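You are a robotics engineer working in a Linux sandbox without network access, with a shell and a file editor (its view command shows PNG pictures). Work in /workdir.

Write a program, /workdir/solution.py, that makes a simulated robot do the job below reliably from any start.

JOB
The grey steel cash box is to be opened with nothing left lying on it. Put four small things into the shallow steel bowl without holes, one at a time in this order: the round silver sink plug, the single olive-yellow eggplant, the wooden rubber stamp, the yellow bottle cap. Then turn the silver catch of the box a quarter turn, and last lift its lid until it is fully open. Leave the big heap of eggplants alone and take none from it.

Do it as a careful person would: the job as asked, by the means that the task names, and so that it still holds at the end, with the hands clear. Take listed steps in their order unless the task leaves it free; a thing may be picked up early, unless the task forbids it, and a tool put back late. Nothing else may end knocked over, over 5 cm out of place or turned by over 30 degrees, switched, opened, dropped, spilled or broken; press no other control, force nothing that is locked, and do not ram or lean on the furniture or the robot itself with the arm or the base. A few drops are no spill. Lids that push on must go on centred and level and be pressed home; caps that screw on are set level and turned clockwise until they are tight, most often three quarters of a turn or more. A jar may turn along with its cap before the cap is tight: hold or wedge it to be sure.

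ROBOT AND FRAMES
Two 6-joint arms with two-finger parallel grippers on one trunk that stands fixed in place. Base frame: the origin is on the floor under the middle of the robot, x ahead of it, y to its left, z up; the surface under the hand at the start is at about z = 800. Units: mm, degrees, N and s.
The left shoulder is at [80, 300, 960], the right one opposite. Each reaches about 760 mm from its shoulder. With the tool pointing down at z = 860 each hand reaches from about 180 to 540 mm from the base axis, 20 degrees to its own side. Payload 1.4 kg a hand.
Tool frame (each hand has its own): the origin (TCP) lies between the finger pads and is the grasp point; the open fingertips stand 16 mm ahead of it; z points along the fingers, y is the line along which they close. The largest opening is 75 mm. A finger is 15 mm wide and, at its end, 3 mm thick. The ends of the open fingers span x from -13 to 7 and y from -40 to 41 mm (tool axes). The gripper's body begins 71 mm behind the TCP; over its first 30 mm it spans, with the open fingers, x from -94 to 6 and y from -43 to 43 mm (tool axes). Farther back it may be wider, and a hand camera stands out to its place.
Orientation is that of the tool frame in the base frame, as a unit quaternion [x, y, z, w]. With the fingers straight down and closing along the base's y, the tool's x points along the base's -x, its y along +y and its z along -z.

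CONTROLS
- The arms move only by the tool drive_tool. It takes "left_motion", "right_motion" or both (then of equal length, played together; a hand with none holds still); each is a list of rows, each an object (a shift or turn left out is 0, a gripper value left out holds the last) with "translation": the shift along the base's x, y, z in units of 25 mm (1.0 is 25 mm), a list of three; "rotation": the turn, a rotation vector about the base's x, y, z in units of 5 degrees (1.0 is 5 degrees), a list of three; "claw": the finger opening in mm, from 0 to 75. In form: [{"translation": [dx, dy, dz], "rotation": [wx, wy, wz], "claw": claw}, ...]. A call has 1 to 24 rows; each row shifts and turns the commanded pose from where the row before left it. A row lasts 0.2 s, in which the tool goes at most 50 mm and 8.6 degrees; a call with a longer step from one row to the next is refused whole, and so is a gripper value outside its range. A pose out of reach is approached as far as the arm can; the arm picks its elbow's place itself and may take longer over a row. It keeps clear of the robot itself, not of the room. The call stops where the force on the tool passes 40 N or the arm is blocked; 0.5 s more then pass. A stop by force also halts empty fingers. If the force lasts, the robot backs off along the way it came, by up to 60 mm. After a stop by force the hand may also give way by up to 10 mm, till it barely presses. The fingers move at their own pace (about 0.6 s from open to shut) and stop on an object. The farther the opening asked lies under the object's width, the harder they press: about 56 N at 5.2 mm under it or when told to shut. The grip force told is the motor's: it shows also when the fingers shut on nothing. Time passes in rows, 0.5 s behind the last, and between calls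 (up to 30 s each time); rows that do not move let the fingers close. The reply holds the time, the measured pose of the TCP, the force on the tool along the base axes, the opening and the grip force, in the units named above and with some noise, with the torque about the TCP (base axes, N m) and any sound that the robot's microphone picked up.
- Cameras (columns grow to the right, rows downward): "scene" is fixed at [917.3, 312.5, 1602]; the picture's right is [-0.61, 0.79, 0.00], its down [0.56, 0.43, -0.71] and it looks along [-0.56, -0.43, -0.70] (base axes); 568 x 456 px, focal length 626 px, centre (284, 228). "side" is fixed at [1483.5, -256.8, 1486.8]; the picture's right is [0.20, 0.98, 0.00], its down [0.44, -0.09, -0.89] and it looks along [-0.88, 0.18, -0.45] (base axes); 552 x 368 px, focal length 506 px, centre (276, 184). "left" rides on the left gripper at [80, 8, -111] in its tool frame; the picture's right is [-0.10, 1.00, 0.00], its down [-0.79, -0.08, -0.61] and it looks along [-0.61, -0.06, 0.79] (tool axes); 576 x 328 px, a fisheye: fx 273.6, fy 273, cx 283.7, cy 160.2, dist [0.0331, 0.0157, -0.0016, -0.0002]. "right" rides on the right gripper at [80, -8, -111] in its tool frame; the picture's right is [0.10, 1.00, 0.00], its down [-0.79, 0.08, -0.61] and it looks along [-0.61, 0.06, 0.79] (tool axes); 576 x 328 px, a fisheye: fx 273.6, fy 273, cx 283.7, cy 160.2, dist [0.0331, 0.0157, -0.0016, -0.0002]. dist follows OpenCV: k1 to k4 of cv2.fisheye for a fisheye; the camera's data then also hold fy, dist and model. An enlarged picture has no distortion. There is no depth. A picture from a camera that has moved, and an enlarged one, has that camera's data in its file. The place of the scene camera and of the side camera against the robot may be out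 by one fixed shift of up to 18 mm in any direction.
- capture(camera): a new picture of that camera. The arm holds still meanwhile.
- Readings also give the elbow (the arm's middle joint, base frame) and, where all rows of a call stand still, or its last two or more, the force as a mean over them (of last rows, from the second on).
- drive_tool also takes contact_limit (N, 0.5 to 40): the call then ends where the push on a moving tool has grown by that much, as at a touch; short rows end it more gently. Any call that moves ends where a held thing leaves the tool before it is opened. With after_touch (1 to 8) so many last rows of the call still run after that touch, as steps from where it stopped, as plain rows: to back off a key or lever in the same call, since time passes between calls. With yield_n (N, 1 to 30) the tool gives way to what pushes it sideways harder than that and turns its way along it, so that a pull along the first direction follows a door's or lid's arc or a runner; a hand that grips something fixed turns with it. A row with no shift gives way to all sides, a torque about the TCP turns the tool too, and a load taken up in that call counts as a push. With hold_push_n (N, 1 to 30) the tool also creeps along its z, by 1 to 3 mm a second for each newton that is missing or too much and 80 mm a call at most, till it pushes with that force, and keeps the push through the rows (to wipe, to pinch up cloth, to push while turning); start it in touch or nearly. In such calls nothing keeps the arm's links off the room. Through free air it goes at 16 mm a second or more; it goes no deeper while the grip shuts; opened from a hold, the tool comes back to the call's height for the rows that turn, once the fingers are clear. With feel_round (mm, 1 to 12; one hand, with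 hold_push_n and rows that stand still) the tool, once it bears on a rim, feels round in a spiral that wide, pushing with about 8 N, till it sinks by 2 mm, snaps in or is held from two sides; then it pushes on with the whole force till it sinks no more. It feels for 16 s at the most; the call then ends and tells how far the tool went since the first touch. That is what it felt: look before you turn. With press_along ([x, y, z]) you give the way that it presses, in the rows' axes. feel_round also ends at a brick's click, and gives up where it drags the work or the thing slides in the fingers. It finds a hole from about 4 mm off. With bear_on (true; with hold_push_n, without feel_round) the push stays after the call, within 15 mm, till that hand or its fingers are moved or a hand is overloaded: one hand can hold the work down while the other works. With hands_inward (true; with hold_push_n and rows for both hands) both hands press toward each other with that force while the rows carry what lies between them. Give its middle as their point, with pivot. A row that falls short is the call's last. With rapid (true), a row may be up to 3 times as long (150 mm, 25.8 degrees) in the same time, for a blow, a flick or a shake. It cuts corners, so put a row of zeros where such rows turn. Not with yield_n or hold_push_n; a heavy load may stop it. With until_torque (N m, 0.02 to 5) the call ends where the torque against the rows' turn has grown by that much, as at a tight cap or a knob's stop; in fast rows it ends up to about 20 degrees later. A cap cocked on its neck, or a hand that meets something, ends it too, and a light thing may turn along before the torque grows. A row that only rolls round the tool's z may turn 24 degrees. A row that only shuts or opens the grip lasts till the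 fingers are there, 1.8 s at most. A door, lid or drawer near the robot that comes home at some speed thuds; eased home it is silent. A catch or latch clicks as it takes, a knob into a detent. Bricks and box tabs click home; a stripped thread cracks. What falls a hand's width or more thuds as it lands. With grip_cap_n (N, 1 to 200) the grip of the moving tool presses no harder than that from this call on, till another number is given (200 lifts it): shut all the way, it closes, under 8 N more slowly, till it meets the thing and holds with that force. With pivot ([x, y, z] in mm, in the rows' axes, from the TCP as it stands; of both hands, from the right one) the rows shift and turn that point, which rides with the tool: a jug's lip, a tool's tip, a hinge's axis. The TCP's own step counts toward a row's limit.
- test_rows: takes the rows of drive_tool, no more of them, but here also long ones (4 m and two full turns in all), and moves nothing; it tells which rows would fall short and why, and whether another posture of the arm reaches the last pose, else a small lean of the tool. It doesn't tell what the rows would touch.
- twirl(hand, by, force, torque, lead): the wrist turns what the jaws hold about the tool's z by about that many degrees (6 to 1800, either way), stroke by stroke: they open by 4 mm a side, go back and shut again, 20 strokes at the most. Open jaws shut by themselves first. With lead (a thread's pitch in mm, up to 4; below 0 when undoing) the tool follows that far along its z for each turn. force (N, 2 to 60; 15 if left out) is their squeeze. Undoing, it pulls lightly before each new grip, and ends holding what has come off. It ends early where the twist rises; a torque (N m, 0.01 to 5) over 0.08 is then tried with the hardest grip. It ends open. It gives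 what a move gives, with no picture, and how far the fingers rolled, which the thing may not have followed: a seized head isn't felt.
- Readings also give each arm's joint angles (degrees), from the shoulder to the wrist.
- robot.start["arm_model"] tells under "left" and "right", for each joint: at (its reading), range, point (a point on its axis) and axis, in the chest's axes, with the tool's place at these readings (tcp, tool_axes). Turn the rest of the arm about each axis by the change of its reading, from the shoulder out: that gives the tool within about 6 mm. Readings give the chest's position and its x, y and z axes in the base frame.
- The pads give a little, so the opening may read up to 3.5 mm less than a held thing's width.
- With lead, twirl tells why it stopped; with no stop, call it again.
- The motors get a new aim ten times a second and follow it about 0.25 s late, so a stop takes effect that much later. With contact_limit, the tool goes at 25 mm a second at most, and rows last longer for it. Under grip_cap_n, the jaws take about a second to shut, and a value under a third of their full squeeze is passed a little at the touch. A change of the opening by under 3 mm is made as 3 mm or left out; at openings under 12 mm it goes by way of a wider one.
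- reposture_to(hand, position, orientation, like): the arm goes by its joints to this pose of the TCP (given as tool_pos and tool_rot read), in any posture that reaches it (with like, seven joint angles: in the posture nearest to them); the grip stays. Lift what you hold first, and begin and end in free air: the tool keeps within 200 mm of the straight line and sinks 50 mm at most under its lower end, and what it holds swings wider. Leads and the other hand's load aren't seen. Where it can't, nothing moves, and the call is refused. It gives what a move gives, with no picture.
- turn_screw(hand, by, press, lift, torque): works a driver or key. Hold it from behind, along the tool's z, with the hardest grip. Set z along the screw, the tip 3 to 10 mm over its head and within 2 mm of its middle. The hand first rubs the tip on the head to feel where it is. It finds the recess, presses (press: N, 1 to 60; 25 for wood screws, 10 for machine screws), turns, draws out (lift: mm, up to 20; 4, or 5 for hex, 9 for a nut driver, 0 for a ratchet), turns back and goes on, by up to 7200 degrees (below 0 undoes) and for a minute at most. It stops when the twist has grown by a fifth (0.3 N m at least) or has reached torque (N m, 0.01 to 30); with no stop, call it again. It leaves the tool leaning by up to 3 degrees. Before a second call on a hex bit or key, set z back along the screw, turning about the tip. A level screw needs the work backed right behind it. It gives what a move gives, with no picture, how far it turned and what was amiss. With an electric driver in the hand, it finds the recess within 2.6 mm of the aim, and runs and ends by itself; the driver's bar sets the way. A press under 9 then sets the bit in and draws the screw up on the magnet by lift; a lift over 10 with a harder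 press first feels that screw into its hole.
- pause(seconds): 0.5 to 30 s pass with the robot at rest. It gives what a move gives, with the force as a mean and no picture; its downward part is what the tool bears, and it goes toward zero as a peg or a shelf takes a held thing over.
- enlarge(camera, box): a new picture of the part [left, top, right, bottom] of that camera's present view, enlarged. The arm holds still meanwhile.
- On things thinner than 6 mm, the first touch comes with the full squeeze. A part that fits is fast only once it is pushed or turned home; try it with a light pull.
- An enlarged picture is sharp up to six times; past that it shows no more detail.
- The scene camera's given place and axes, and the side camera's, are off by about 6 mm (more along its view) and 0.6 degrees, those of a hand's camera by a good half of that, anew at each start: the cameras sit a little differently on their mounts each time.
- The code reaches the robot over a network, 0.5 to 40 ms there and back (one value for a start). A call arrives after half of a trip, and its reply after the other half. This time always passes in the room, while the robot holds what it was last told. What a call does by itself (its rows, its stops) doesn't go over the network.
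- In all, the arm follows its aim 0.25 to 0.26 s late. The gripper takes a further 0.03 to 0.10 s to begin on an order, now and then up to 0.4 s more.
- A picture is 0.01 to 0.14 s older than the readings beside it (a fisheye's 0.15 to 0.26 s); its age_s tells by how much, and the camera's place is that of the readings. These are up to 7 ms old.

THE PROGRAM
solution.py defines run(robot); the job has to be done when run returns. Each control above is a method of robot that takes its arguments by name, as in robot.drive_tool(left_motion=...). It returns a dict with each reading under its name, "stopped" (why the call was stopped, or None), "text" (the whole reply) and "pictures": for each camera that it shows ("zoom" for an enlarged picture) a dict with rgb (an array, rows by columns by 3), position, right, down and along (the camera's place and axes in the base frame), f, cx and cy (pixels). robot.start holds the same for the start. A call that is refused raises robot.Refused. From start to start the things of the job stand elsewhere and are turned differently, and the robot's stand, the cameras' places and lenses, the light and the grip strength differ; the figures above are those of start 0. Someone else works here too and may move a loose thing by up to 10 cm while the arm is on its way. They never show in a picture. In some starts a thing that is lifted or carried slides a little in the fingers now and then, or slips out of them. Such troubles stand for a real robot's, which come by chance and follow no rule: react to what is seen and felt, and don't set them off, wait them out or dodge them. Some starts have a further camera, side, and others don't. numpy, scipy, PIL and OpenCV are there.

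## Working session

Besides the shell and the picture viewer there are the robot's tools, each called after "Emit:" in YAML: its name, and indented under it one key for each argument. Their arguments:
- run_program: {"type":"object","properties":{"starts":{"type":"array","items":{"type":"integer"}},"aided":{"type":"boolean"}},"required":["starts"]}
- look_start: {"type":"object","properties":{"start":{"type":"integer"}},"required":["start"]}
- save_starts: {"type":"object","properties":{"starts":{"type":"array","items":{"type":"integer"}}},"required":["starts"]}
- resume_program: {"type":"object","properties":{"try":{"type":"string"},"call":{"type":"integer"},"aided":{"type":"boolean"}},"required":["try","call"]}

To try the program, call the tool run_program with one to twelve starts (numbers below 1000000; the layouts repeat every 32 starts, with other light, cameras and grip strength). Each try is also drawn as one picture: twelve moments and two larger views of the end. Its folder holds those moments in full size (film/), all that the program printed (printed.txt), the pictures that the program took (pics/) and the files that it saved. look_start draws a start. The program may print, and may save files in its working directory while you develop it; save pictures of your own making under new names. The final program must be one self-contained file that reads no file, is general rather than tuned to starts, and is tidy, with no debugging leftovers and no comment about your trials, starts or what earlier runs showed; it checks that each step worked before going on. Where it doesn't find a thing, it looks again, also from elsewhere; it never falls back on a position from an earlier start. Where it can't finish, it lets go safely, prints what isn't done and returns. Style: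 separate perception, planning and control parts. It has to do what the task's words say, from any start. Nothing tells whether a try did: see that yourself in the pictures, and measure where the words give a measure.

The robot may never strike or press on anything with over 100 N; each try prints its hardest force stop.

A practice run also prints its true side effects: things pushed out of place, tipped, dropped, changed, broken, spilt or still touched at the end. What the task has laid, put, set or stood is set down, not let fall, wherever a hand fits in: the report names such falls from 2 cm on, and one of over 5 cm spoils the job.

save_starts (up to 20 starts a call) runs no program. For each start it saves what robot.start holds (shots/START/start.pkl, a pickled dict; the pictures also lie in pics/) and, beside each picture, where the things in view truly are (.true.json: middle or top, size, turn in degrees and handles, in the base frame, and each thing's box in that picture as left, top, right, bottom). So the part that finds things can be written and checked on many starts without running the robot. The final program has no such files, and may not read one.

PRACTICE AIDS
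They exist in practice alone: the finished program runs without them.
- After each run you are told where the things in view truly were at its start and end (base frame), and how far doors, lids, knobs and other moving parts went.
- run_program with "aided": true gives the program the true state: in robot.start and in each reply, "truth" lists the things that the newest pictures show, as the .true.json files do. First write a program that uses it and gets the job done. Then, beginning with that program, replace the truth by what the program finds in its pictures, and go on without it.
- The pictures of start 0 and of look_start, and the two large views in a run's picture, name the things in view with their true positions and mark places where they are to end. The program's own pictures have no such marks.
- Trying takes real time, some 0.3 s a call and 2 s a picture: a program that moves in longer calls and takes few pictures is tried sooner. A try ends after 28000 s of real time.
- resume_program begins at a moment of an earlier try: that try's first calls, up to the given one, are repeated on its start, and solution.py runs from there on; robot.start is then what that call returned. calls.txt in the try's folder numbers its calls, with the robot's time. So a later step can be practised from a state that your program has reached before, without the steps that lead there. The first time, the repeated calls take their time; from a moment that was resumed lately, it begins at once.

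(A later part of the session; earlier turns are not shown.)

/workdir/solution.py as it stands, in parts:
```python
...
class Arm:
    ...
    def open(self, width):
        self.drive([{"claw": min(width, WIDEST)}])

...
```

Emit:
run_program:
  starts: [6412,6413,6414,6415,6416,6417,6418,6419,6420,6421,6422,6423]

```text
start 6412: the program ran to its end; ended at 330 s after 168 calls; force stops 0; side effects: none; picture: runs/036_start6412/film.png
truly, at the start (base frame, mm): plug middle [397.0, 32.0, 880.0], turned -90.0 degrees; scale bowl middle [423.0, -191.0, 822.0], turned -105.0 degrees; eggplant middle [387.0, 146.0, 894.0], turned -121.0 degrees; rubber stamp middle [455.0, 102.0, 906.0], turned -120.0 degrees; lid middle [342.0, 96.0, 873.0], turned -90.0 degrees; cash box catch middle [407.0, -18.0, 873.0], turned to 0.0 degrees (shut 0.0, open 90.0); cash box lid middle [389.0, 78.0, 865.0], turned to -0.0 degrees (shut 0.0, open 100.0); cash box middle [387.0, 74.0, 834.0], turned -120.0 degrees; weathered board middle [748.0, -427.0, 808.0], turned -95.0 degrees; clear bag middle [808.0, 239.0, 854.0], its own corners [[663.0, 260.0, 856.0], [692.0, 152.0, 857.0], [951.0, 218.0, 854.0], [922.0, 323.0, 838.0]], 99% lying open; clear bag middle [810.0, 200.0, 860.0], its own corners [[705.0, 292.0, 854.0], [668.0, 194.0, 858.0], [919.0, 111.0, 864.0], [948.0, 217.0, 861.0]], 95% lying open; dotted cloth middle [531.0, -702.0, 837.0], its own corners [[396.0, -572.0, 801.0], [411.0, -817.0, 801.0], [658.0, -837.0, 801.0], [658.0, -560.0, 801.0]], 55% lying open; cardboard box middle [816.0, 203.0, 868.0], turned -90.0 degrees; welded bag block middle [821.0, 183.0, 818.0], turned -90.0 degrees; welded bag block middle [825.0, 185.0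, 842.0], turned -88.0 degrees
truly, at the end (base frame, mm): plug middle [406.0, -170.0, 817.0], turned -133.0 degrees; scale bowl middle [422.0, -194.0, 822.0], turned -104.0 degrees; eggplant middle [443.0, -177.0, 828.0], turned -147.0 degrees; rubber stamp middle [441.0, -224.0, 843.0], turned -167.0 degrees; lid middle [381.0, -228.0, 813.0], turned -128.0 degrees; cash box catch middle [397.0, -21.0, 873.0], turned to 90.0 degrees (shut 0.0, open 90.0); cash box lid middle [436.0, 159.0, 940.0], turned to 100.0 degrees (shut 0.0, open 100.0); dotted cloth middle [531.0, -702.0, 837.0], its own corners [[396.0, -572.0, 801.0], [411.0, -817.0, 801.0], [658.0, -837.0, 801.0], [658.0, -560.0, 801.0]], 55% lying open
truly, parts that move: cash box catch turns from 0 (shut) to 90 (open) degrees: 0 at the start, 0 to 90 on the way, 90 at the end; cash box lid turns from 0 (shut) to 100 (open) degrees: -0 at the start, -0 to 100 on the way, 100 at the end
The job is done.

start 6413: the program ran to its end; ended at 384 s after 195 calls; force stops 0; side effects: none; picture: runs/036_start6413/film.png
truly, at the start (base frame, mm): plug middle [447.0, 32.0, 880.0], turned -90.0 degrees; scale bowl middle [517.0, -204.0, 822.0], turned 31.0 degrees; eggplant middle [437.0, 146.0, 894.0], turned -121.0 degrees; rubber stamp middle [505.0, 102.0, 906.0], turned -120.0 degrees; lid middle [392.0, 96.0, 873.0], turned -90.0 degrees; cash box catch middle [457.0, -18.0, 873.0], turned to 0.0 degrees (shut 0.0, open 90.0); cash box lid middle [439.0, 78.0, 865.0], turned to -0.0 degrees (shut 0.0, open 100.0); cash box middle [437.0, 74.0, 834.0], turned -120.0 degrees; weathered board middle [798.0, -427.0, 808.0], turned -95.0 degrees; dotted cloth middle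 [581.0, -702.0, 837.0], its own corners [[446.0, -572.0, 801.0], [461.0, -817.0, 801.0], [708.0, -837.0, 801.0], [708.0, -560.0, 801.0]], 55% lying open
truly, at the end (base frame, mm): plug middle [504.0, -181.0, 817.0], turned -104.0 degrees; scale bowl middle [517.0, -205.0, 822.0], turned 30.0 degrees; eggplant middle [554.0, -191.0, 831.0], turned -159.0 degrees; rubber stamp middle [525.0, -235.0, 843.0], turned -169.0 degrees; lid middle [469.0, -229.0, 813.0], turned -127.0 degrees; cash box catch middle [448.0, -20.0, 873.0], turned to 90.0 degrees (shut 0.0, open 90.0); cash box lid middle [487.0, 160.0, 940.0], turned to 100.0 degrees (shut 0.0, open 100.0); dotted cloth middle [581.0, -702.0, 837.0], its own corners [[446.0, -572.0, 801.0], [461.0, -817.0, 801.0], [708.0, -837.0, 801.0], [708.0, -560.0, 801.0]], 55% lying open
truly, parts that move: cash box catch turns from 0 (shut) to 90 (open) degrees: 0 at the start, 0 to 90 on the way, 90 at the end; cash box lid turns from 0 (shut) to 100 (open) degrees: -0 at the start, -0 to 100 on the way, 100 at the end
The job is done.

start 6414: the program ran to its end; ended at 374 s after 192 calls; force stops 0; side effects: none; picture: runs/036_start6414/film.png
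truly, at the start (base frame, mm): plug middle [497.0, 32.0, 880.0], turned -90.0 degrees; scale bowl middle [625.0, -213.0, 822.0], turned 179.0 degrees; eggplant middle [487.0, 146.0, 894.0], turned -121.0 degrees; rubber stamp middle [555.0, 102.0, 906.0], turned -120.0 degrees; lid middle [442.0, 96.0, 873.0], turned -90.0 degrees; cash box catch middle [507.0, -18.0, 873.0], turned to 0.0 degrees (shut 0.0, open 90.0); cash box lid middle [489.0, 78.0, 865.0], turned to -0.0 degrees (shut 0.0, open 100.0); cash box middle [487.0, 74.0, 834.0], turned -120.0 degrees
truly, at the end (base frame, mm): plug middle [612.0, -189.0, 817.0], turned -104.0 degrees; scale bowl middle [619.0, -214.0, 822.0], turned 178.0 degrees; eggplant middle [649.0, -204.0, 829.0], turned -160.0 degrees; rubber stamp middle [636.0, -250.0, 843.0], turned -150.0 degrees; lid middle [572.0, -235.0, 812.0], turned -129.0 degrees; cash box catch middle [498.0, -21.0, 873.0], turned to 90.0 degrees (shut 0.0, open 90.0); cash box lid middle [537.0, 159.0, 940.0], turned to 100.0 degrees (shut 0.0, open 100.0); dotted cloth middle [631.0, -702.0, 837.0], its own corners [[496.0, -572.0, 801.0], [511.0, -817.0, 801.0], [758.0, -837.0, 801.0], [758.0, -560.0, 801.0]], 55% lying open
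truly, parts that move: cash box catch turns from 0 (shut) to 90 (open) degrees: 0 at the start, 0 to 90 on the way, 90 at the end; cash box lid turns from 0 (shut) to 100 (open) degrees: -0 at the start, -0 to 100 on the way, 100 at the end
The job is done.

start 6415: the program ran to its end; ended at 377 s after 194 calls; force stops 0; side effects: none; picture: runs/036_start6415/film.png
truly, at the start (base frame, mm): plug middle [447.0, -18.0, 880.0], turned -90.0 degrees; scale bowl middle [502.0, -257.0, 822.0], turned 0.0 degrees; eggplant middle [437.0, 96.0, 894.0], turned -121.0 degrees; rubber stamp middle [505.0, 52.0, 906.0], turned -120.0 degrees; lid middle [392.0, 46.0, 873.0], turned -90.0 degrees; cash box catch middle [457.0, -68.0, 873.0], turned to 0.0 degrees (shut 0.0, open 90.0); cash box lid middle [439.0, 28.0, 865.0], turned to -0.0 degrees (shut 0.0, open 100.0); cash box middle [437.0, 24.0, 834.0], turned -120.0 degrees; weathered board middle [798.0, -477.0, 808.0], turned -95.0 degrees
truly, at the end (base frame, mm): plug middle [489.0, -228.0, 819.0], turned -107.0 degrees; scale bowl middle [502.0, -257.0, 822.0], turned 0.0 degrees; eggplant middle [559.0, -255.0, 828.0], turned -162.0 degrees; rubber stamp middle [513.0, -287.0, 843.0], turned -153.0 degrees; lid middle [449.0, -269.0, 814.0], turned -92.0 degrees; cash box catch middle [447.0, -71.0, 873.0], turned to 90.0 degrees (shut 0.0, open 90.0); cash box lid middle [487.0, 108.0, 940.0], turned to 100.0 degrees (shut 0.0, open 100.0); dotted cloth middle [581.0, -752.0, 837.0], its own corners [[446.0, -622.0, 801.0], [461.0, -867.0, 801.0], [708.0, -887.0, 801.0], [708.0, -610.0, 801.0]], 55% lying open
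truly, parts that move: cash box catch turns from 0 (shut) to 90 (open) degrees: 0 at the start, 0 to 90 on the way, 90 at the end; cash box lid turns from 0 (shut) to 100 (open) degrees: -0 at the start, -0 to 100 on the way, 100 at the end
The job is done.

start 6416: the program ran to its end; ended at 396 s after 197 calls; force stops 0; side effects: none; picture: runs/036_start6416/film.png
truly, at the start (base frame, mm): plug middle [447.0, -18.0, 880.0], turned -90.0 degrees; scale bowl middle [562.0, -260.0, 822.0], turned 61.0 degrees; eggplant middle [437.0, 96.0, 894.0], turned -121.0 degrees; rubber stamp middle [505.0, 52.0, 906.0], turned -120.0 degrees; lid middle [392.0, 46.0, 873.0], turned -90.0 degrees; cash box catch middle [457.0, -68.0, 873.0], turned to 0.0 degrees (shut 0.0, open 90.0); cash box lid middle [439.0, 28.0, 865.0], turned to -0.0 degrees (shut 0.0, open 100.0); cash box middle [437.0, 24.0, 834.0], turned -120.0 degrees; weathered board middle [798.0, -477.0, 808.0], turned -95.0 degrees
truly, at the end (base frame, mm): plug middle [553.0, -235.0, 817.0], turned -125.0 degrees; scale bowl middle [563.0, -265.0, 822.0], turned 59.0 degrees; eggplant middle [602.0, -260.0, 831.0], turned -162.0 degrees; rubber stamp middle [572.0, -303.0, 843.0], turned -174.0 degrees; lid middle [511.0, -278.0, 813.0], turned -112.0 degrees; cash box catch middle [448.0, -71.0, 873.0], turned to 90.0 degrees (shut 0.0, open 90.0); cash box lid middle [487.0, 109.0, 940.0], turned to 100.0 degrees (shut 0.0, open 100.0); dotted cloth middle [581.0, -752.0, 837.0], its own corners [[446.0, -622.0, 801.0], [461.0, -867.0, 801.0], [708.0, -887.0, 801.0], [708.0, -610.0, 801.0]], 55% lying open
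truly, parts that move: cash box catch turns from 0 (shut) to 90 (open) degrees: 0 at the start, 0 to 90 on the way, 90 at the end; cash box lid turns from 0 (shut) to 100 (open) degrees: -0 at the start, -0 to 100 on the way, 100 at the end
The job is done.

start 6417: the program ran to its end; ended at 380 s after 195 calls; force stops 0; side effects: none; picture: runs/036_start6417/film.png
truly, at the start (base frame, mm): plug middle [497.0, -18.0, 880.0], turned -90.0 degrees; scale bowl middle [597.0, -266.0, 822.0], turned -173.0 degrees; eggplant middle [487.0, 96.0, 894.0], turned -121.0 degrees; rubber stamp middle [555.0, 52.0, 906.0], turned -120.0 degrees; lid middle [442.0, 46.0, 873.0], turned -90.0 degrees; cash box catch middle [507.0, -68.0, 873.0], turned to 0.0 degrees (shut 0.0, open 90.0); cash box lid middle [489.0, 28.0, 865.0], turned to -0.0 degrees (shut 0.0, open 100.0); cash box middle [487.0, 24.0, 834.0], turned -120.0 degrees
truly, at the end (base frame, mm): plug middle [586.0, -238.0, 817.0], turned -104.0 degrees; scale bowl middle [596.0, -267.0, 822.0], turned -172.0 degrees; eggplant middle [656.0, -284.0, 822.0], turned -156.0 degrees; rubber stamp middle [607.0, -297.0, 843.0], turned -150.0 degrees; lid middle [547.0, -294.0, 814.0], turned -128.0 degrees; cash box catch middle [497.0, -71.0, 873.0], turned to 90.0 degrees (shut 0.0, open 90.0); cash box lid middle [536.0, 109.0, 940.0], turned to 100.0 degrees (shut 0.0, open 100.0)
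truly, parts that move: cash box catch turns from 0 (shut) to 90 (open) degrees: 0 at the start, 0 to 90 on the way, 90 at the end; cash box lid turns from 0 (shut) to 100 (open) degrees: -0 at the start, -0 to 100 on the way, 100 at the end
The job is done.

start 6418: the program ran to its end; ended at 343 s after 175 calls; force stops 0; side effects: none; picture: runs/036_start6418/film.png
truly, at the start (base frame, mm): plug middle [447.0, 32.0, 880.0], turned -90.0 degrees; scale bowl middle [526.0, -201.0, 822.0], turned 33.0 degrees; eggplant middle [437.0, 146.0, 894.0], turned -121.0 degrees; rubber stamp middle [505.0, 102.0, 906.0], turned -120.0 degrees; lid middle [392.0, 96.0, 873.0], turned -90.0 degrees; cash box catch middle [457.0, -18.0, 873.0], turned to 0.0 degrees (shut 0.0, open 90.0); cash box lid middle [439.0, 78.0, 865.0], turned to -0.0 degrees (shut 0.0, open 100.0); cash box middle [437.0, 74.0, 834.0], turned -120.0 degrees; weathered board middle [798.0, -427.0, 808.0], turned -95.0 degrees; dotted cloth middle [581.0, -702.0, 837.0], its own corners [[446.0, -572.0, 801.0], [461.0, -817.0, 801.0], [708.0, -837.0, 801.0], [708.0, -560.0, 801.0]], 55% lying open
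truly, at the end (base frame, mm): plug middle [516.0, -176.0, 817.0], turned -104.0 degrees; scale bowl middle [526.0, -201.0, 822.0], turned 33.0 degrees; eggplant middle [571.0, -187.0, 831.0], turned -159.0 degrees; rubber stamp middle [546.0, -230.0, 843.0], turned -149.0 degrees; lid middle [484.0, -235.0, 813.0], turned -128.0 degrees; cash box catch middle [447.0, -21.0, 873.0], turned to 90.0 degrees (shut 0.0, open 90.0); cash box lid middle [486.0, 159.0, 940.0], turned to 100.0 degrees (shut 0.0, open 100.0); dotted cloth middle [581.0, -702.0, 837.0], its own corners [[446.0, -572.0, 801.0], [461.0, -817.0, 801.0], [708.0, -837.0, 801.0], [708.0, -560.0, 801.0]], 55% lying open
truly, parts that move: cash box catch turns from 0 (shut) to 90 (open) degrees: 0 at the start, 0 to 90 on the way, 90 at the end; cash box lid turns from 0 (shut) to 100 (open) degrees: -0 at the start, -0 to 100 on the way, 100 at the end
The job is done.

start 6419: the program ran to its end; ended at 318 s after 158 calls; force stops 0; side effects: none; picture: runs/036_start6419/film.png
truly, at the start (base frame, mm): plug middle [397.0, 32.0, 880.0], turned -90.0 degrees; scale bowl middle [477.0, -192.0, 822.0], turned -162.0 degrees; eggplant middle [387.0, 146.0, 894.0], turned -121.0 degrees; rubber stamp middle [455.0, 102.0, 906.0], turned -120.0 degrees; lid middle [342.0, 96.0, 873.0], turned -90.0 degrees; cash box catch middle [407.0, -18.0, 873.0], turned to 0.0 degrees (shut 0.0, open 90.0); cash box lid middle [389.0, 78.0, 865.0], turned to -0.0 degrees (shut 0.0, open 100.0); cash box middle [387.0, 74.0, 834.0], turned -120.0 degrees; weathered board middle [748.0, -427.0, 808.0], turned -95.0 degrees; clear bag middle [808.0, 239.0, 854.0], its own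 corners [[663.0, 260.0, 856.0], [692.0, 152.0, 857.0], [951.0, 218.0, 854.0], [922.0, 323.0, 838.0]], 99% lying open; dotted cloth middle [531.0, -702.0, 837.0], its own corners [[396.0, -572.0, 801.0], [411.0, -817.0, 801.0], [658.0, -837.0, 801.0], [658.0, -560.0, 801.0]], 55% lying open; clear bag middle [810.0, 200.0, 860.0], its own corners [[705.0, 292.0, 854.0], [668.0, 194.0, 858.0], [919.0, 111.0, 864.0], [948.0, 217.0, 861.0]], 95% lying open; cardboard box middle [816.0, 203.0, 868.0], turned -90.0 degrees; welded bag block middle [821.0, 183.0, 818.0], turned -90.0 degrees; welded bag block middle [825.0, 185.0, 842.0], turned -88.0 degrees
truly, at the end (base frame, mm): plug middle [465.0, -169.0, 817.0], turned -103.0 degrees; scale bowl middle [476.0, -193.0, 822.0], turned -162.0 degrees; eggplant middle [520.0, -176.0, 831.0], turned -158.0 degrees; rubber stamp middle [495.0, -224.0, 843.0], turned -150.0 degrees; lid middle [436.0, -221.0, 812.0], turned -129.0 degrees; cash box catch middle [397.0, -21.0, 873.0], turned to 90.0 degrees (shut 0.0, open 90.0); cash box lid middle [436.0, 159.0, 940.0], turned to 100.0 degrees (shut 0.0, open 100.0); dotted cloth middle [531.0, -702.0, 837.0], its own corners [[396.0, -572.0, 801.0], [411.0, -817.0, 801.0], [658.0, -837.0, 801.0], [658.0, -560.0, 801.0]], 55% lying open
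truly, parts that move: cash box catch turns from 0 (shut) to 90 (open) degrees: 0 at the start, 0 to 90 on the way, 90 at the end; cash box lid turns from 0 (shut) to 100 (open) degrees: -0 at the start, -0 to 100 on the way, 100 at the end
The job is done.

start 6420: the program ran to its end; ended at 364 s after 186 calls; force stops 0; side effects: none; picture: runs/036_start6420/film.png
truly, at the start (base frame, mm): plug middle [447.0, -18.0, 880.0], turned -90.0 degrees; scale bowl middle [547.0, -273.0, 822.0], turned -104.0 degrees; eggplant middle [437.0, 96.0, 894.0], turned -121.0 degrees; rubber stamp middle [505.0, 52.0, 906.0], turned -120.0 degrees; lid middle [392.0, 46.0, 873.0], turned -90.0 degrees; cash box catch middle [457.0, -68.0, 873.0], turned to 0.0 degrees (shut 0.0, open 90.0); cash box lid middle [439.0, 28.0, 865.0], turned to -0.0 degrees (shut 0.0, open 100.0); cash box middle [437.0, 24.0, 834.0], turned -120.0 degrees; weathered board middle [798.0, -477.0, 808.0], turned -95.0 degrees
truly, at the end (base frame, mm): plug middle [534.0, -248.0, 817.0], turned -109.0 degrees; scale bowl middle [546.0, -276.0, 822.0], turned -103.0 degrees; eggplant middle [605.0, -289.0, 821.0], turned -170.0 degrees; rubber stamp middle [562.0, -307.0, 843.0], turned -174.0 degrees; lid middle [499.0, -300.0, 813.0], turned -132.0 degrees; cash box catch middle [447.0, -71.0, 873.0], turned to 90.0 degrees (shut 0.0, open 90.0); cash box lid middle [486.0, 108.0, 940.0], turned to 100.0 degrees (shut 0.0, open 100.0); dotted cloth middle [581.0, -752.0, 837.0], its own corners [[446.0, -622.0, 801.0], [461.0, -867.0, 801.0], [708.0, -887.0, 801.0], [708.0, -610.0, 801.0]], 55% lying open
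truly, parts that move: cash box catch turns from 0 (shut) to 90 (open) degrees: 0 at the start, 0 to 90 on the way, 90 at the end; cash box lid turns from 0 (shut) to 100 (open) degrees: -0 at the start, -0 to 100 on the way, 100 at the end
The job is done.

start 6421: the program ran to its end; ended at 378 s after 194 calls; force stops 0; side effects: none; picture: runs/036_start6421/film.png
truly, at the start (base frame, mm): plug middle [447.0, 32.0, 880.0], turned -90.0 degrees; scale bowl middle [545.0, -207.0, 822.0], turned -105.0 degrees; eggplant middle [437.0, 146.0, 894.0], turned -121.0 degrees; rubber stamp middle [505.0, 102.0, 906.0], turned -120.0 degrees; lid middle [392.0, 96.0, 873.0], turned -90.0 degrees; cash box catch middle [457.0, -18.0, 873.0], turned to 0.0 degrees (shut 0.0, open 90.0); cash box lid middle [439.0, 78.0, 865.0], turned to -0.0 degrees (shut 0.0, open 100.0); cash box middle [437.0, 74.0, 834.0], turned -120.0 degrees; weathered board middle [798.0, -427.0, 808.0], turned -95.0 degrees; dotted cloth middle [581.0, -702.0, 837.0], its own corners [[446.0, -572.0, 801.0], [461.0, -817.0, 801.0], [708.0, -837.0, 801.0], [708.0, -560.0, 801.0]], 55% lying open
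truly, at the end (base frame, mm): plug middle [532.0, -184.0, 817.0], turned -106.0 degrees; scale bowl middle [545.0, -207.0, 822.0], turned -105.0 degrees; eggplant middle [607.0, -205.0, 828.0], turned -158.0 degrees; rubber stamp middle [563.0, -237.0, 843.0], turned -152.0 degrees; lid middle [504.0, -242.0, 813.0], turned -109.0 degrees; cash box catch middle [447.0, -22.0, 873.0], turned to 90.0 degrees (shut 0.0, open 90.0); cash box lid middle [487.0, 158.0, 940.0], turned to 100.0 degrees (shut 0.0, open 100.0); dotted cloth middle [581.0, -702.0, 837.0], its own corners [[446.0, -572.0, 801.0], [461.0, -817.0, 801.0], [708.0, -837.0, 801.0], [708.0, -560.0, 801.0]], 55% lying open
truly, parts that move: cash box catch turns from 0 (shut) to 90 (open) degrees: 0 at the start, 0 to 90 on the way, 90 at the end; cash box lid turns from 0 (shut) to 100 (open) degrees: -0 at the start, -0 to 100 on the way, 100 at the end
The job is done.

start 6422: the program ran to its end; ended at 385 s after 196 calls; force stops 0; side effects: none; picture: runs/036_start6422/film.png
truly, at the start (base frame, mm): plug middle [497.0, 32.0, 880.0], turned -90.0 degrees; scale bowl middle [611.0, -203.0, 822.0], turned 17.0 degrees; eggplant middle [487.0, 146.0, 894.0], turned -121.0 degrees; rubber stamp middle [555.0, 102.0, 906.0], turned -120.0 degrees; lid middle [442.0, 96.0, 873.0], turned -90.0 degrees; cash box catch middle [507.0, -18.0, 873.0], turned to 0.0 degrees (shut 0.0, open 90.0); cash box lid middle [489.0, 78.0, 865.0], turned to -0.0 degrees (shut 0.0, open 100.0); cash box middle [487.0, 74.0, 834.0], turned -120.0 degrees
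truly, at the end (base frame, mm): plug middle [597.0, -181.0, 817.0], turned -133.0 degrees; scale bowl middle [611.0, -203.0, 822.0], turned 17.0 degrees; eggplant middle [649.0, -190.0, 831.0], turned -158.0 degrees; rubber stamp middle [618.0, -232.0, 843.0], turned -168.0 degrees; lid middle [564.0, -227.0, 813.0], turned -126.0 degrees; cash box catch middle [497.0, -21.0, 873.0], turned to 90.0 degrees (shut 0.0, open 90.0); cash box lid middle [537.0, 159.0, 940.0], turned to 100.0 degrees (shut 0.0, open 100.0); dotted cloth middle [631.0, -702.0, 837.0], its own corners [[496.0, -572.0, 801.0], [511.0, -817.0, 801.0], [758.0, -837.0, 801.0], [758.0, -560.0, 801.0]], 55% lying open
truly, parts that move: cash box catch turns from 0 (shut) to 90 (open) degrees: 0 at the start, 0 to 90 on the way, 90 at the end; cash box lid turns from 0 (shut) to 100 (open) degrees: -0 at the start, -0 to 100 on the way, 100 at the end
The job is done.

start 6423: the program ran to its end; ended at 391 s after 203 calls; force stops 0; side effects: none; picture: runs/036_start6423/film.png
truly, at the start (base frame, mm): plug middle [497.0, 32.0, 880.0], turned -90.0 degrees; scale bowl middle [608.0, -180.0, 822.0], turned 10.0 degrees; eggplant middle [487.0, 146.0, 894.0], turned -121.0 degrees; rubber stamp middle [555.0, 102.0, 906.0], turned -120.0 degrees; lid middle [442.0, 96.0, 873.0], turned -90.0 degrees; cash box catch middle [507.0, -18.0, 873.0], turned to 0.0 degrees (shut 0.0, open 90.0); cash box lid middle [489.0, 78.0, 865.0], turned to -0.0 degrees (shut 0.0, open 100.0); cash box middle [487.0, 74.0, 834.0], turned -120.0 degrees
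truly, at the end (base frame, mm): plug middle [593.0, -160.0, 817.0], turned -99.0 degrees; scale bowl middle [608.0, -180.0, 822.0], turned 10.0 degrees; eggplant middle [651.0, -163.0, 831.0], turned -155.0 degrees; rubber stamp middle [623.0, -209.0, 843.0], turned -146.0 degrees; lid middle [570.0, -214.0, 813.0], turned -103.0 degrees; cash box catch middle [497.0, -21.0, 873.0], turned to 90.0 degrees (shut 0.0, open 90.0); cash box lid middle [536.0, 159.0, 940.0], turned to 100.0 degrees (shut 0.0, open 100.0); dotted cloth middle [631.0, -702.0, 837.0], its own corners [[496.0, -572.0, 801.0], [511.0, -817.0, 801.0], [758.0, -837.0, 801.0], [758.0, -560.0, 801.0]], 55% lying open
truly, parts that move: cash box catch turns from 0 (shut) to 90 (open) degrees: 0 at the start, 0 to 90 on the way, 90 at the end; cash box lid turns from 0 (shut) to 100 (open) degrees: -0 at the start, -0 to 100 on the way, 100 at the end
The job is done.
```

Emit:
run_program:
  starts: [6424,6425,6426,6427,6428,6429,6430,6431]

```text
start 6424: the program ran to its end; ended at 368 s after 188 calls; force stops 0; side effects: none; picture: runs/037_start6424/film.png
truly, at the start (base frame, mm): plug middle [497.0, 32.0, 880.0], turned -90.0 degrees; scale bowl middle [560.0, -206.0, 822.0], turned 81.0 degrees; eggplant middle [487.0, 146.0, 894.0], turned -121.0 degrees; rubber stamp middle [555.0, 102.0, 906.0], turned -120.0 degrees; lid middle [442.0, 96.0, 873.0], turned -90.0 degrees; cash box catch middle [507.0, -18.0, 873.0], turned to 0.0 degrees (shut 0.0, open 90.0); cash box lid middle [489.0, 78.0, 865.0], turned to -0.0 degrees (shut 0.0, open 100.0); cash box middle [487.0, 74.0, 834.0], turned -120.0 degrees
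truly, at the end (base frame, mm): plug middle [546.0, -183.0, 817.0], turned -97.0 degrees; scale bowl middle [560.0, -206.0, 822.0], turned 81.0 degrees; eggplant middle [602.0, -189.0, 831.0], turned -156.0 degrees; rubber stamp middle [575.0, -240.0, 843.0], turned -148.0 degrees; lid middle [513.0, -231.0, 813.0], turned -122.0 degrees; cash box catch middle [497.0, -21.0, 873.0], turned to 90.0 degrees (shut 0.0, open 90.0); cash box lid middle [536.0, 159.0, 940.0], turned to 100.0 degrees (shut 0.0, open 100.0); dotted cloth middle [631.0, -702.0, 837.0], its own corners [[496.0, -572.0, 801.0], [511.0, -817.0, 801.0], [758.0, -837.0, 801.0], [758.0, -560.0, 801.0]], 55% lying open
truly, parts that move: cash box catch turns from 0 (shut) to 90 (open) degrees: 0 at the start, 0 to 90 on the way, 90 at the end; cash box lid turns from 0 (shut) to 100 (open) degrees: -0 at the start, -0 to 100 on the way, 100 at the end
The job is done.

start 6425: the program ran to its end; ended at 387 s after 198 calls; force stops 0; side effects: none; picture: runs/037_start6425/film.png
truly, at the start (base frame, mm): plug middle [447.0, 32.0, 880.0], turned -90.0 degrees; scale bowl middle [554.0, -174.0, 822.0], turned 99.0 degrees; eggplant middle [437.0, 146.0, 894.0], turned -121.0 degrees; rubber stamp middle [505.0, 102.0, 906.0], turned -120.0 degrees; lid middle [392.0, 96.0, 873.0], turned -90.0 degrees; cash box catch middle [457.0, -18.0, 873.0], turned to 0.0 degrees (shut 0.0, open 90.0); cash box lid middle [439.0, 78.0, 865.0], turned to -0.0 degrees (shut 0.0, open 100.0); cash box middle [437.0, 74.0, 834.0], turned -120.0 degrees; weathered board middle [798.0, -427.0, 808.0], turned -95.0 degrees; dotted cloth middle [581.0, -702.0, 837.0], its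 own corners [[446.0, -572.0, 801.0], [461.0, -817.0, 801.0], [708.0, -837.0, 801.0], [708.0, -560.0, 801.0]], 55% lying open
truly, at the end (base frame, mm): plug middle [542.0, -152.0, 817.0], turned -134.0 degrees; scale bowl middle [554.0, -175.0, 822.0], turned 98.0 degrees; eggplant middle [598.0, -160.0, 831.0], turned -158.0 degrees; rubber stamp middle [566.0, -206.0, 843.0], turned -149.0 degrees; lid middle [507.0, -200.0, 813.0], turned -127.0 degrees; cash box catch middle [447.0, -21.0, 873.0], turned to 90.0 degrees (shut 0.0, open 90.0); cash box lid middle [486.0, 159.0, 940.0], turned to 100.0 degrees (shut 0.0, open 100.0); dotted cloth middle [581.0, -702.0, 837.0], its own corners [[446.0, -572.0, 801.0], [461.0, -817.0, 801.0], [708.0, -837.0, 801.0], [708.0, -560.0, 801.0]], 55% lying open
truly, parts that move: cash box catch turns from 0 (shut) to 90 (open) degrees: 0 at the start, 0 to 90 on the way, 90 at the end; cash box lid turns from 0 (shut) to 100 (open) degrees: -0 at the start, -0 to 100 on the way, 100 at the end
The job is done.

start 6426: the program ran to its end; ended at 372 s after 192 calls; force stops 0; side effects: none; picture: runs/037_start6426/film.png
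truly, at the start (base frame, mm): plug middle [447.0, 32.0, 880.0], turned -90.0 degrees; scale bowl middle [535.0, -210.0, 822.0], turned 125.0 degrees; eggplant middle [437.0, 146.0, 894.0], turned -121.0 degrees; rubber stamp middle [505.0, 102.0, 906.0], turned -120.0 degrees; lid middle [392.0, 96.0, 873.0], turned -90.0 degrees; cash box catch middle [457.0, -18.0, 873.0], turned to 0.0 degrees (shut 0.0, open 90.0); cash box lid middle [439.0, 78.0, 865.0], turned to -0.0 degrees (shut 0.0, open 100.0); cash box middle [437.0, 74.0, 834.0], turned -120.0 degrees; weathered board middle [798.0, -427.0, 808.0], turned -95.0 degrees; dotted cloth middle [581.0, -702.0, 837.0], its own corners [[446.0, -572.0, 801.0], [461.0, -817.0, 801.0], [708.0, -837.0, 801.0], [708.0, -560.0, 801.0]], 55% lying open
truly, at the end (base frame, mm): plug middle [524.0, -186.0, 817.0], turned -105.0 degrees; scale bowl middle [535.0, -211.0, 822.0], turned 124.0 degrees; eggplant middle [579.0, -196.0, 831.0], turned -159.0 degrees; rubber stamp middle [545.0, -242.0, 843.0], turned -150.0 degrees; lid middle [483.0, -223.0, 813.0], turned -107.0 degrees; cash box catch middle [447.0, -21.0, 873.0], turned to 90.0 degrees (shut 0.0, open 90.0); cash box lid middle [486.0, 159.0, 940.0], turned to 100.0 degrees (shut 0.0, open 100.0); dotted cloth middle [581.0, -702.0, 837.0], its own corners [[446.0, -572.0, 801.0], [461.0, -817.0, 801.0], [708.0, -837.0, 801.0], [708.0, -560.0, 801.0]], 55% lying open
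truly, parts that move: cash box catch turns from 0 (shut) to 90 (open) degrees: 0 at the start, 0 to 90 on the way, 90 at the end; cash box lid turns from 0 (shut) to 100 (open) degrees: -0 at the start, -0 to 100 on the way, 100 at the end
The job is done.

start 6427: the program ran to its end; ended at 369 s after 191 calls; force stops 0; side effects: none; picture: runs/037_start6427/film.png
truly, at the start (base frame, mm): plug middle [397.0, -18.0, 880.0], turned -90.0 degrees; scale bowl middle [526.0, -223.0, 822.0], turned 10.0 degrees; eggplant middle [387.0, 96.0, 894.0], turned -121.0 degrees; rubber stamp middle [455.0, 52.0, 906.0], turned -120.0 degrees; lid middle [342.0, 46.0, 873.0], turned -90.0 degrees; cash box catch middle [407.0, -68.0, 873.0], turned to 0.0 degrees (shut 0.0, open 90.0); cash box lid middle [389.0, 28.0, 865.0], turned to -0.0 degrees (shut 0.0, open 100.0); cash box middle [387.0, 24.0, 834.0], turned -120.0 degrees; weathered board middle [748.0, -477.0, 808.0], turned -95.0 degrees; clear bag middle [808.0, 189.0, 854.0], its own corners [[663.0, 210.0, 856.0], [692.0, 102.0, 857.0], [951.0, 168.0, 854.0], [922.0, 273.0, 838.0]], 99% lying open; clear bag middle [810.0, 150.0, 860.0], its own corners [[705.0, 242.0, 854.0], [668.0, 144.0, 858.0], [919.0, 61.0, 864.0], [948.0, 167.0, 861.0]], 95% lying open; cardboard box middle [816.0, 153.0, 868.0], turned -90.0 degrees
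truly, at the end (base frame, mm): plug middle [518.0, -198.0, 817.0], turned -103.0 degrees; scale bowl middle [526.0, -223.0, 822.0], turned 10.0 degrees; eggplant middle [574.0, -212.0, 831.0], turned -162.0 degrees; rubber stamp middle [539.0, -257.0, 843.0], turned -151.0 degrees; lid middle [476.0, -234.0, 812.0], turned -112.0 degrees; cash box catch middle [399.0, -71.0, 873.0], turned to 90.0 degrees (shut 0.0, open 90.0); cash box lid middle [437.0, 109.0, 940.0], turned to 100.0 degrees (shut 0.0, open 100.0); dotted cloth middle [531.0, -752.0, 837.0], its own corners [[396.0, -622.0, 801.0], [411.0, -867.0, 801.0], [658.0, -887.0, 801.0], [658.0, -610.0, 801.0]], 55% lying open
truly, parts that move: cash box catch turns from 0 (shut) to 90 (open) degrees: 0 at the start, 0 to 90 on the way, 90 at the end; cash box lid turns from 0 (shut) to 100 (open) degrees: -0 at the start, -0 to 100 on the way, 100 at the end
The job is done.

start 6428: the program ran to its end; ended at 365 s after 187 calls; force stops 0; side effects: none; picture: runs/037_start6428/film.png
truly, at the start (base frame, mm): plug middle [447.0, -18.0, 880.0], turned -90.0 degrees; scale bowl middle [472.0, -258.0, 822.0], turned -171.0 degrees; eggplant middle [437.0, 96.0, 894.0], turned -121.0 degrees; rubber stamp middle [505.0, 52.0, 906.0], turned -120.0 degrees; lid middle [392.0, 46.0, 873.0], turned -90.0 degrees; cash box catch middle [457.0, -68.0, 873.0], turned to 0.0 degrees (shut 0.0, open 90.0); cash box lid middle [439.0, 28.0, 865.0], turned to -0.0 degrees (shut 0.0, open 100.0); cash box middle [437.0, 24.0, 834.0], turned -120.0 degrees; weathered board middle [798.0, -477.0, 808.0], turned -95.0 degrees
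truly, at the end (base frame, mm): plug middle [461.0, -228.0, 819.0], turned -123.0 degrees; scale bowl middle [472.0, -258.0, 822.0], turned -171.0 degrees; eggplant middle [513.0, -249.0, 831.0], turned -163.0 degrees; rubber stamp middle [485.0, -287.0, 843.0], turned -173.0 degrees; lid middle [423.0, -282.0, 813.0], turned -130.0 degrees; cash box catch middle [448.0, -71.0, 873.0], turned to 90.0 degrees (shut 0.0, open 90.0); cash box lid middle [487.0, 109.0, 940.0], turned to 100.0 degrees (shut 0.0, open 100.0); dotted cloth middle [581.0, -752.0, 837.0], its own corners [[446.0, -622.0, 801.0], [461.0, -867.0, 801.0], [708.0, -887.0, 801.0], [708.0, -610.0, 801.0]], 55% lying open
truly, parts that move: cash box catch turns from 0 (shut) to 90 (open) degrees: 0 at the start, 0 to 90 on the way, 90 at the end; cash box lid turns from 0 (shut) to 100 (open) degrees: -0 at the start, -0 to 100 on the way, 100 at the end
The job is done.

start 6429: the program ran to its end; ended at 371 s after 191 calls; force stops 0; side effects: none; picture: runs/037_start6429/film.png
truly, at the start (base frame, mm): plug middle [447.0, -18.0, 880.0], turned -90.0 degrees; scale bowl middle [572.0, -239.0, 822.0], turned -113.0 degrees; eggplant middle [437.0, 96.0, 894.0], turned -121.0 degrees; rubber stamp middle [505.0, 52.0, 906.0], turned -120.0 degrees; lid middle [392.0, 46.0, 873.0], turned -90.0 degrees; cash box catch middle [457.0, -68.0, 873.0], turned to 0.0 degrees (shut 0.0, open 90.0); cash box lid middle [439.0, 28.0, 865.0], turned to -0.0 degrees (shut 0.0, open 100.0); cash box middle [437.0, 24.0, 834.0], turned -120.0 degrees; weathered board middle [798.0, -477.0, 808.0], turned -95.0 degrees
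truly, at the end (base frame, mm): plug middle [561.0, -215.0, 817.0], turned -107.0 degrees; scale bowl middle [574.0, -242.0, 822.0], turned -114.0 degrees; eggplant middle [613.0, -233.0, 831.0], turned -162.0 degrees; rubber stamp middle [588.0, -274.0, 843.0], turned -172.0 degrees; lid middle [526.0, -264.0, 813.0], turned -132.0 degrees; cash box catch middle [446.0, -71.0, 873.0], turned to 90.0 degrees (shut 0.0, open 90.0); cash box lid middle [486.0, 108.0, 940.0], turned to 100.0 degrees (shut 0.0, open 100.0); dotted cloth middle [581.0, -752.0, 837.0], its own corners [[446.0, -622.0, 801.0], [461.0, -867.0, 801.0], [708.0, -887.0, 801.0], [708.0, -610.0, 801.0]], 55% lying open
truly, parts that move: cash box catch turns from 0 (shut) to 90 (open) degrees: 0 at the start, 0 to 90 on the way, 90 at the end; cash box lid turns from 0 (shut) to 100 (open) degrees: -0 at the start, -0 to 100 on the way, 100 at the end
The job is done.

start 6430: the program ran to its end; ended at 383 s after 197 calls; force stops 0; side effects: none; picture: runs/037_start6430/film.png
truly, at the start (base frame, mm): plug middle [497.0, 32.0, 880.0], turned -90.0 degrees; scale bowl middle [590.0, -216.0, 822.0], turned 12.0 degrees; eggplant middle [487.0, 146.0, 894.0], turned -121.0 degrees; rubber stamp middle [555.0, 102.0, 906.0], turned -120.0 degrees; lid middle [442.0, 96.0, 873.0], turned -90.0 degrees; cash box catch middle [507.0, -18.0, 873.0], turned to 0.0 degrees (shut 0.0, open 90.0); cash box lid middle [489.0, 78.0, 865.0], turned to -0.0 degrees (shut 0.0, open 100.0); cash box middle [487.0, 74.0, 834.0], turned -120.0 degrees
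truly, at the end (base frame, mm): plug middle [577.0, -194.0, 817.0], turned -103.0 degrees; scale bowl middle [590.0, -216.0, 822.0], turned 12.0 degrees; eggplant middle [630.0, -208.0, 831.0], turned -158.0 degrees; rubber stamp middle [602.0, -255.0, 843.0], turned -170.0 degrees; lid middle [543.0, -239.0, 813.0], turned -126.0 degrees; cash box catch middle [497.0, -21.0, 873.0], turned to 90.0 degrees (shut 0.0, open 90.0); cash box lid middle [536.0, 159.0, 940.0], turned to 100.0 degrees (shut 0.0, open 100.0); dotted cloth middle [631.0, -702.0, 837.0], its own corners [[496.0, -572.0, 801.0], [511.0, -817.0, 801.0], [758.0, -837.0, 801.0], [758.0, -560.0, 801.0]], 55% lying open
truly, parts that move: cash box catch turns from 0 (shut) to 90 (open) degrees: 0 at the start, 0 to 90 on the way, 90 at the end; cash box lid turns from 0 (shut) to 100 (open) degrees: -0 at the start, -0 to 100 on the way, 100 at the end
The job is done.

start 6431: the program ran to its end; ended at 376 s after 189 calls; force stops 0; side effects: none; picture: runs/037_start6431/film.png
truly, at the start (base frame, mm): plug middle [447.0, -18.0, 880.0], turned -90.0 degrees; scale bowl middle [484.0, -230.0, 822.0], turned 100.0 degrees; eggplant middle [437.0, 96.0, 894.0], turned -121.0 degrees; rubber stamp middle [505.0, 52.0, 906.0], turned -120.0 degrees; lid middle [392.0, 46.0, 873.0], turned -90.0 degrees; cash box catch middle [457.0, -68.0, 873.0], turned to 0.0 degrees (shut 0.0, open 90.0); cash box lid middle [439.0, 28.0, 865.0], turned to -0.0 degrees (shut 0.0, open 100.0); cash box middle [437.0, 24.0, 834.0], turned -120.0 degrees; top right drawer unit drawer middle [525.0, 326.0, 577.0], slid to 0.0 (shut 0.0, open 393.0); weathered board middle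 [798.0, -477.0, 808.0], turned -95.0 degrees
truly, at the end (base frame, mm): plug middle [473.0, -205.0, 817.0], turned -102.0 degrees; scale bowl middle [484.0, -230.0, 822.0], turned 100.0 degrees; eggplant middle [535.0, -228.0, 830.0], turned -155.0 degrees; rubber stamp middle [494.0, -266.0, 843.0], turned -149.0 degrees; lid middle [438.0, -254.0, 813.0], turned -147.0 degrees; cash box catch middle [447.0, -71.0, 873.0], turned to 90.0 degrees (shut 0.0, open 90.0); cash box lid middle [486.0, 108.0, 940.0], turned to 100.0 degrees (shut 0.0, open 100.0); dotted cloth middle [581.0, -752.0, 837.0], its own corners [[446.0, -622.0, 801.0], [461.0, -867.0, 801.0], [708.0, -887.0, 801.0], [708.0, -610.0, 801.0]], 55% lying open
truly, parts that move: cash box catch turns from 0 (shut) to 90 (open) degrees: 0 at the start, 0 to 90 on the way, 90 at the end; cash box lid turns from 0 (shut) to 100 (open) degrees: -0 at the start, -0 to 100 on the way, 100 at the end; top right drawer unit drawer slides from 0 (shut) to 393 (open) mm: 0 at the start, 0 to 0 on the way, 0 at the end; right low cupboard door turns from 0 (shut) to 108 (open) degrees: 0 at the start, 0 to 0 on the way, 0 at the end
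The job is done.
```

```bash
cd /workdir && md5sum solution.py runs/036_start6412/solution.py runs/037_start6431/solution.py && grep -c -i "trouble" runs/03[67]_*/printed.txt | grep -v ":0"; grep -n -E "truth|pickle|imwrite|\.save\(|[^._a-z]open\(" solution.py; python - <<'EOF'
from PIL import Image, ImageDraw
import glob
ds=sorted(glob.glob('/workdir/runs/03[67]_*'))
W=Image.new('RGB',(5*284,4*228))
for i,d in enumerate(ds):
    im=Image.open(sorted(glob.glob(d+'/film/*.png'))[-1]).convert('RGB');im.thumbnail((284,228))
    ImageDraw.Draw(im).text((3,3),d[-4:],fill=(255,0,0));W.paste(im,((i%5)*284,(i//5)*228))
W.save('/tmp/ends.png')
EOF
```

```text
0a41dc778451ac15c6ebd4ea8d607e2a  solution.py
0a41dc778451ac15c6ebd4ea8d607e2a  runs/036_start6412/solution.py
0a41dc778451ac15c6ebd4ea8d607e2a  runs/037_start6431/solution.py
1404:    def open(self, width):
```

View /tmp/ends.png

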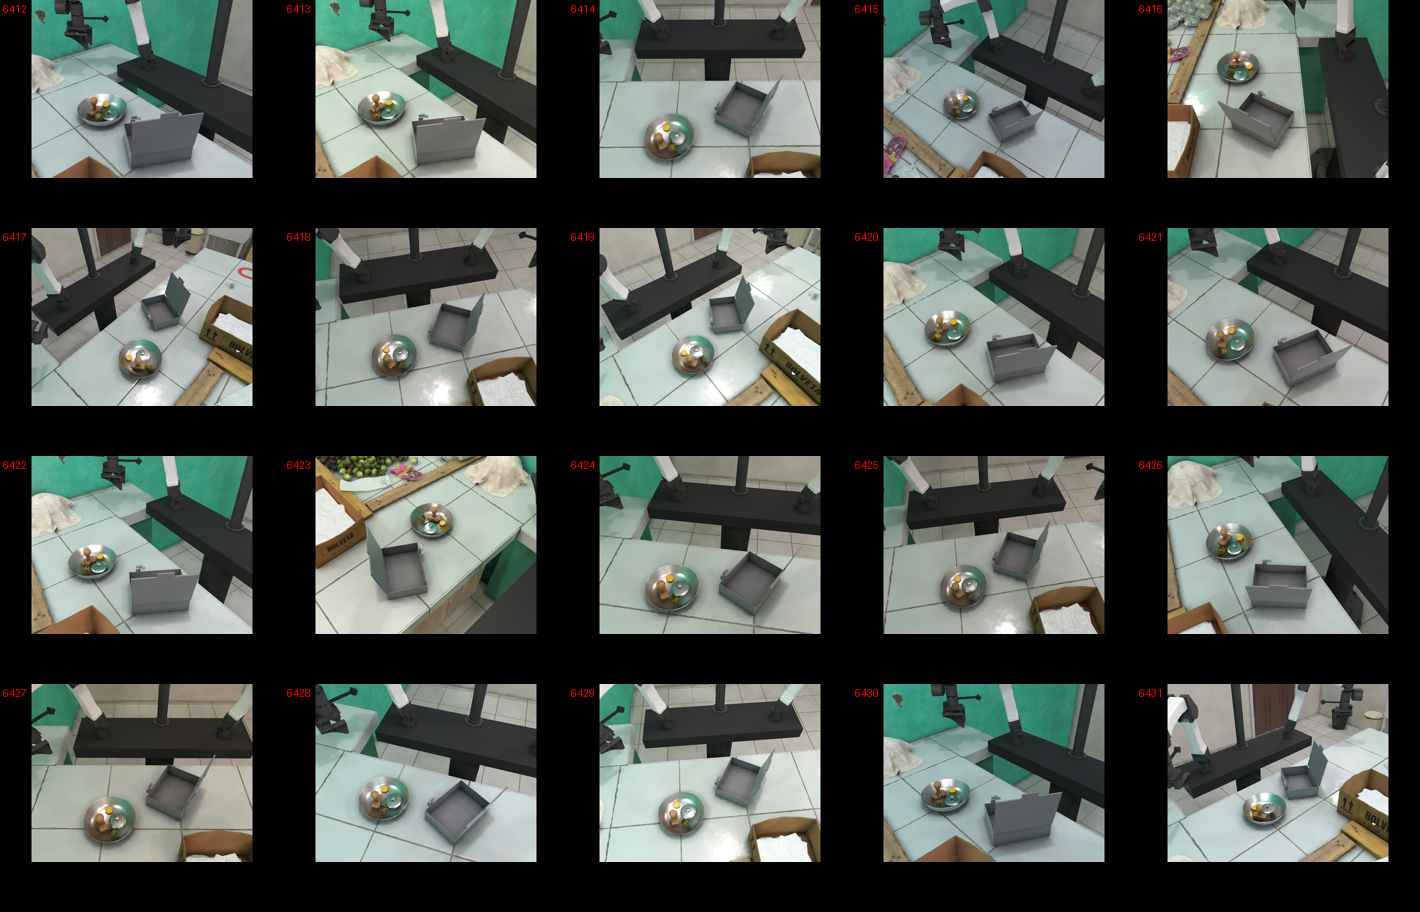

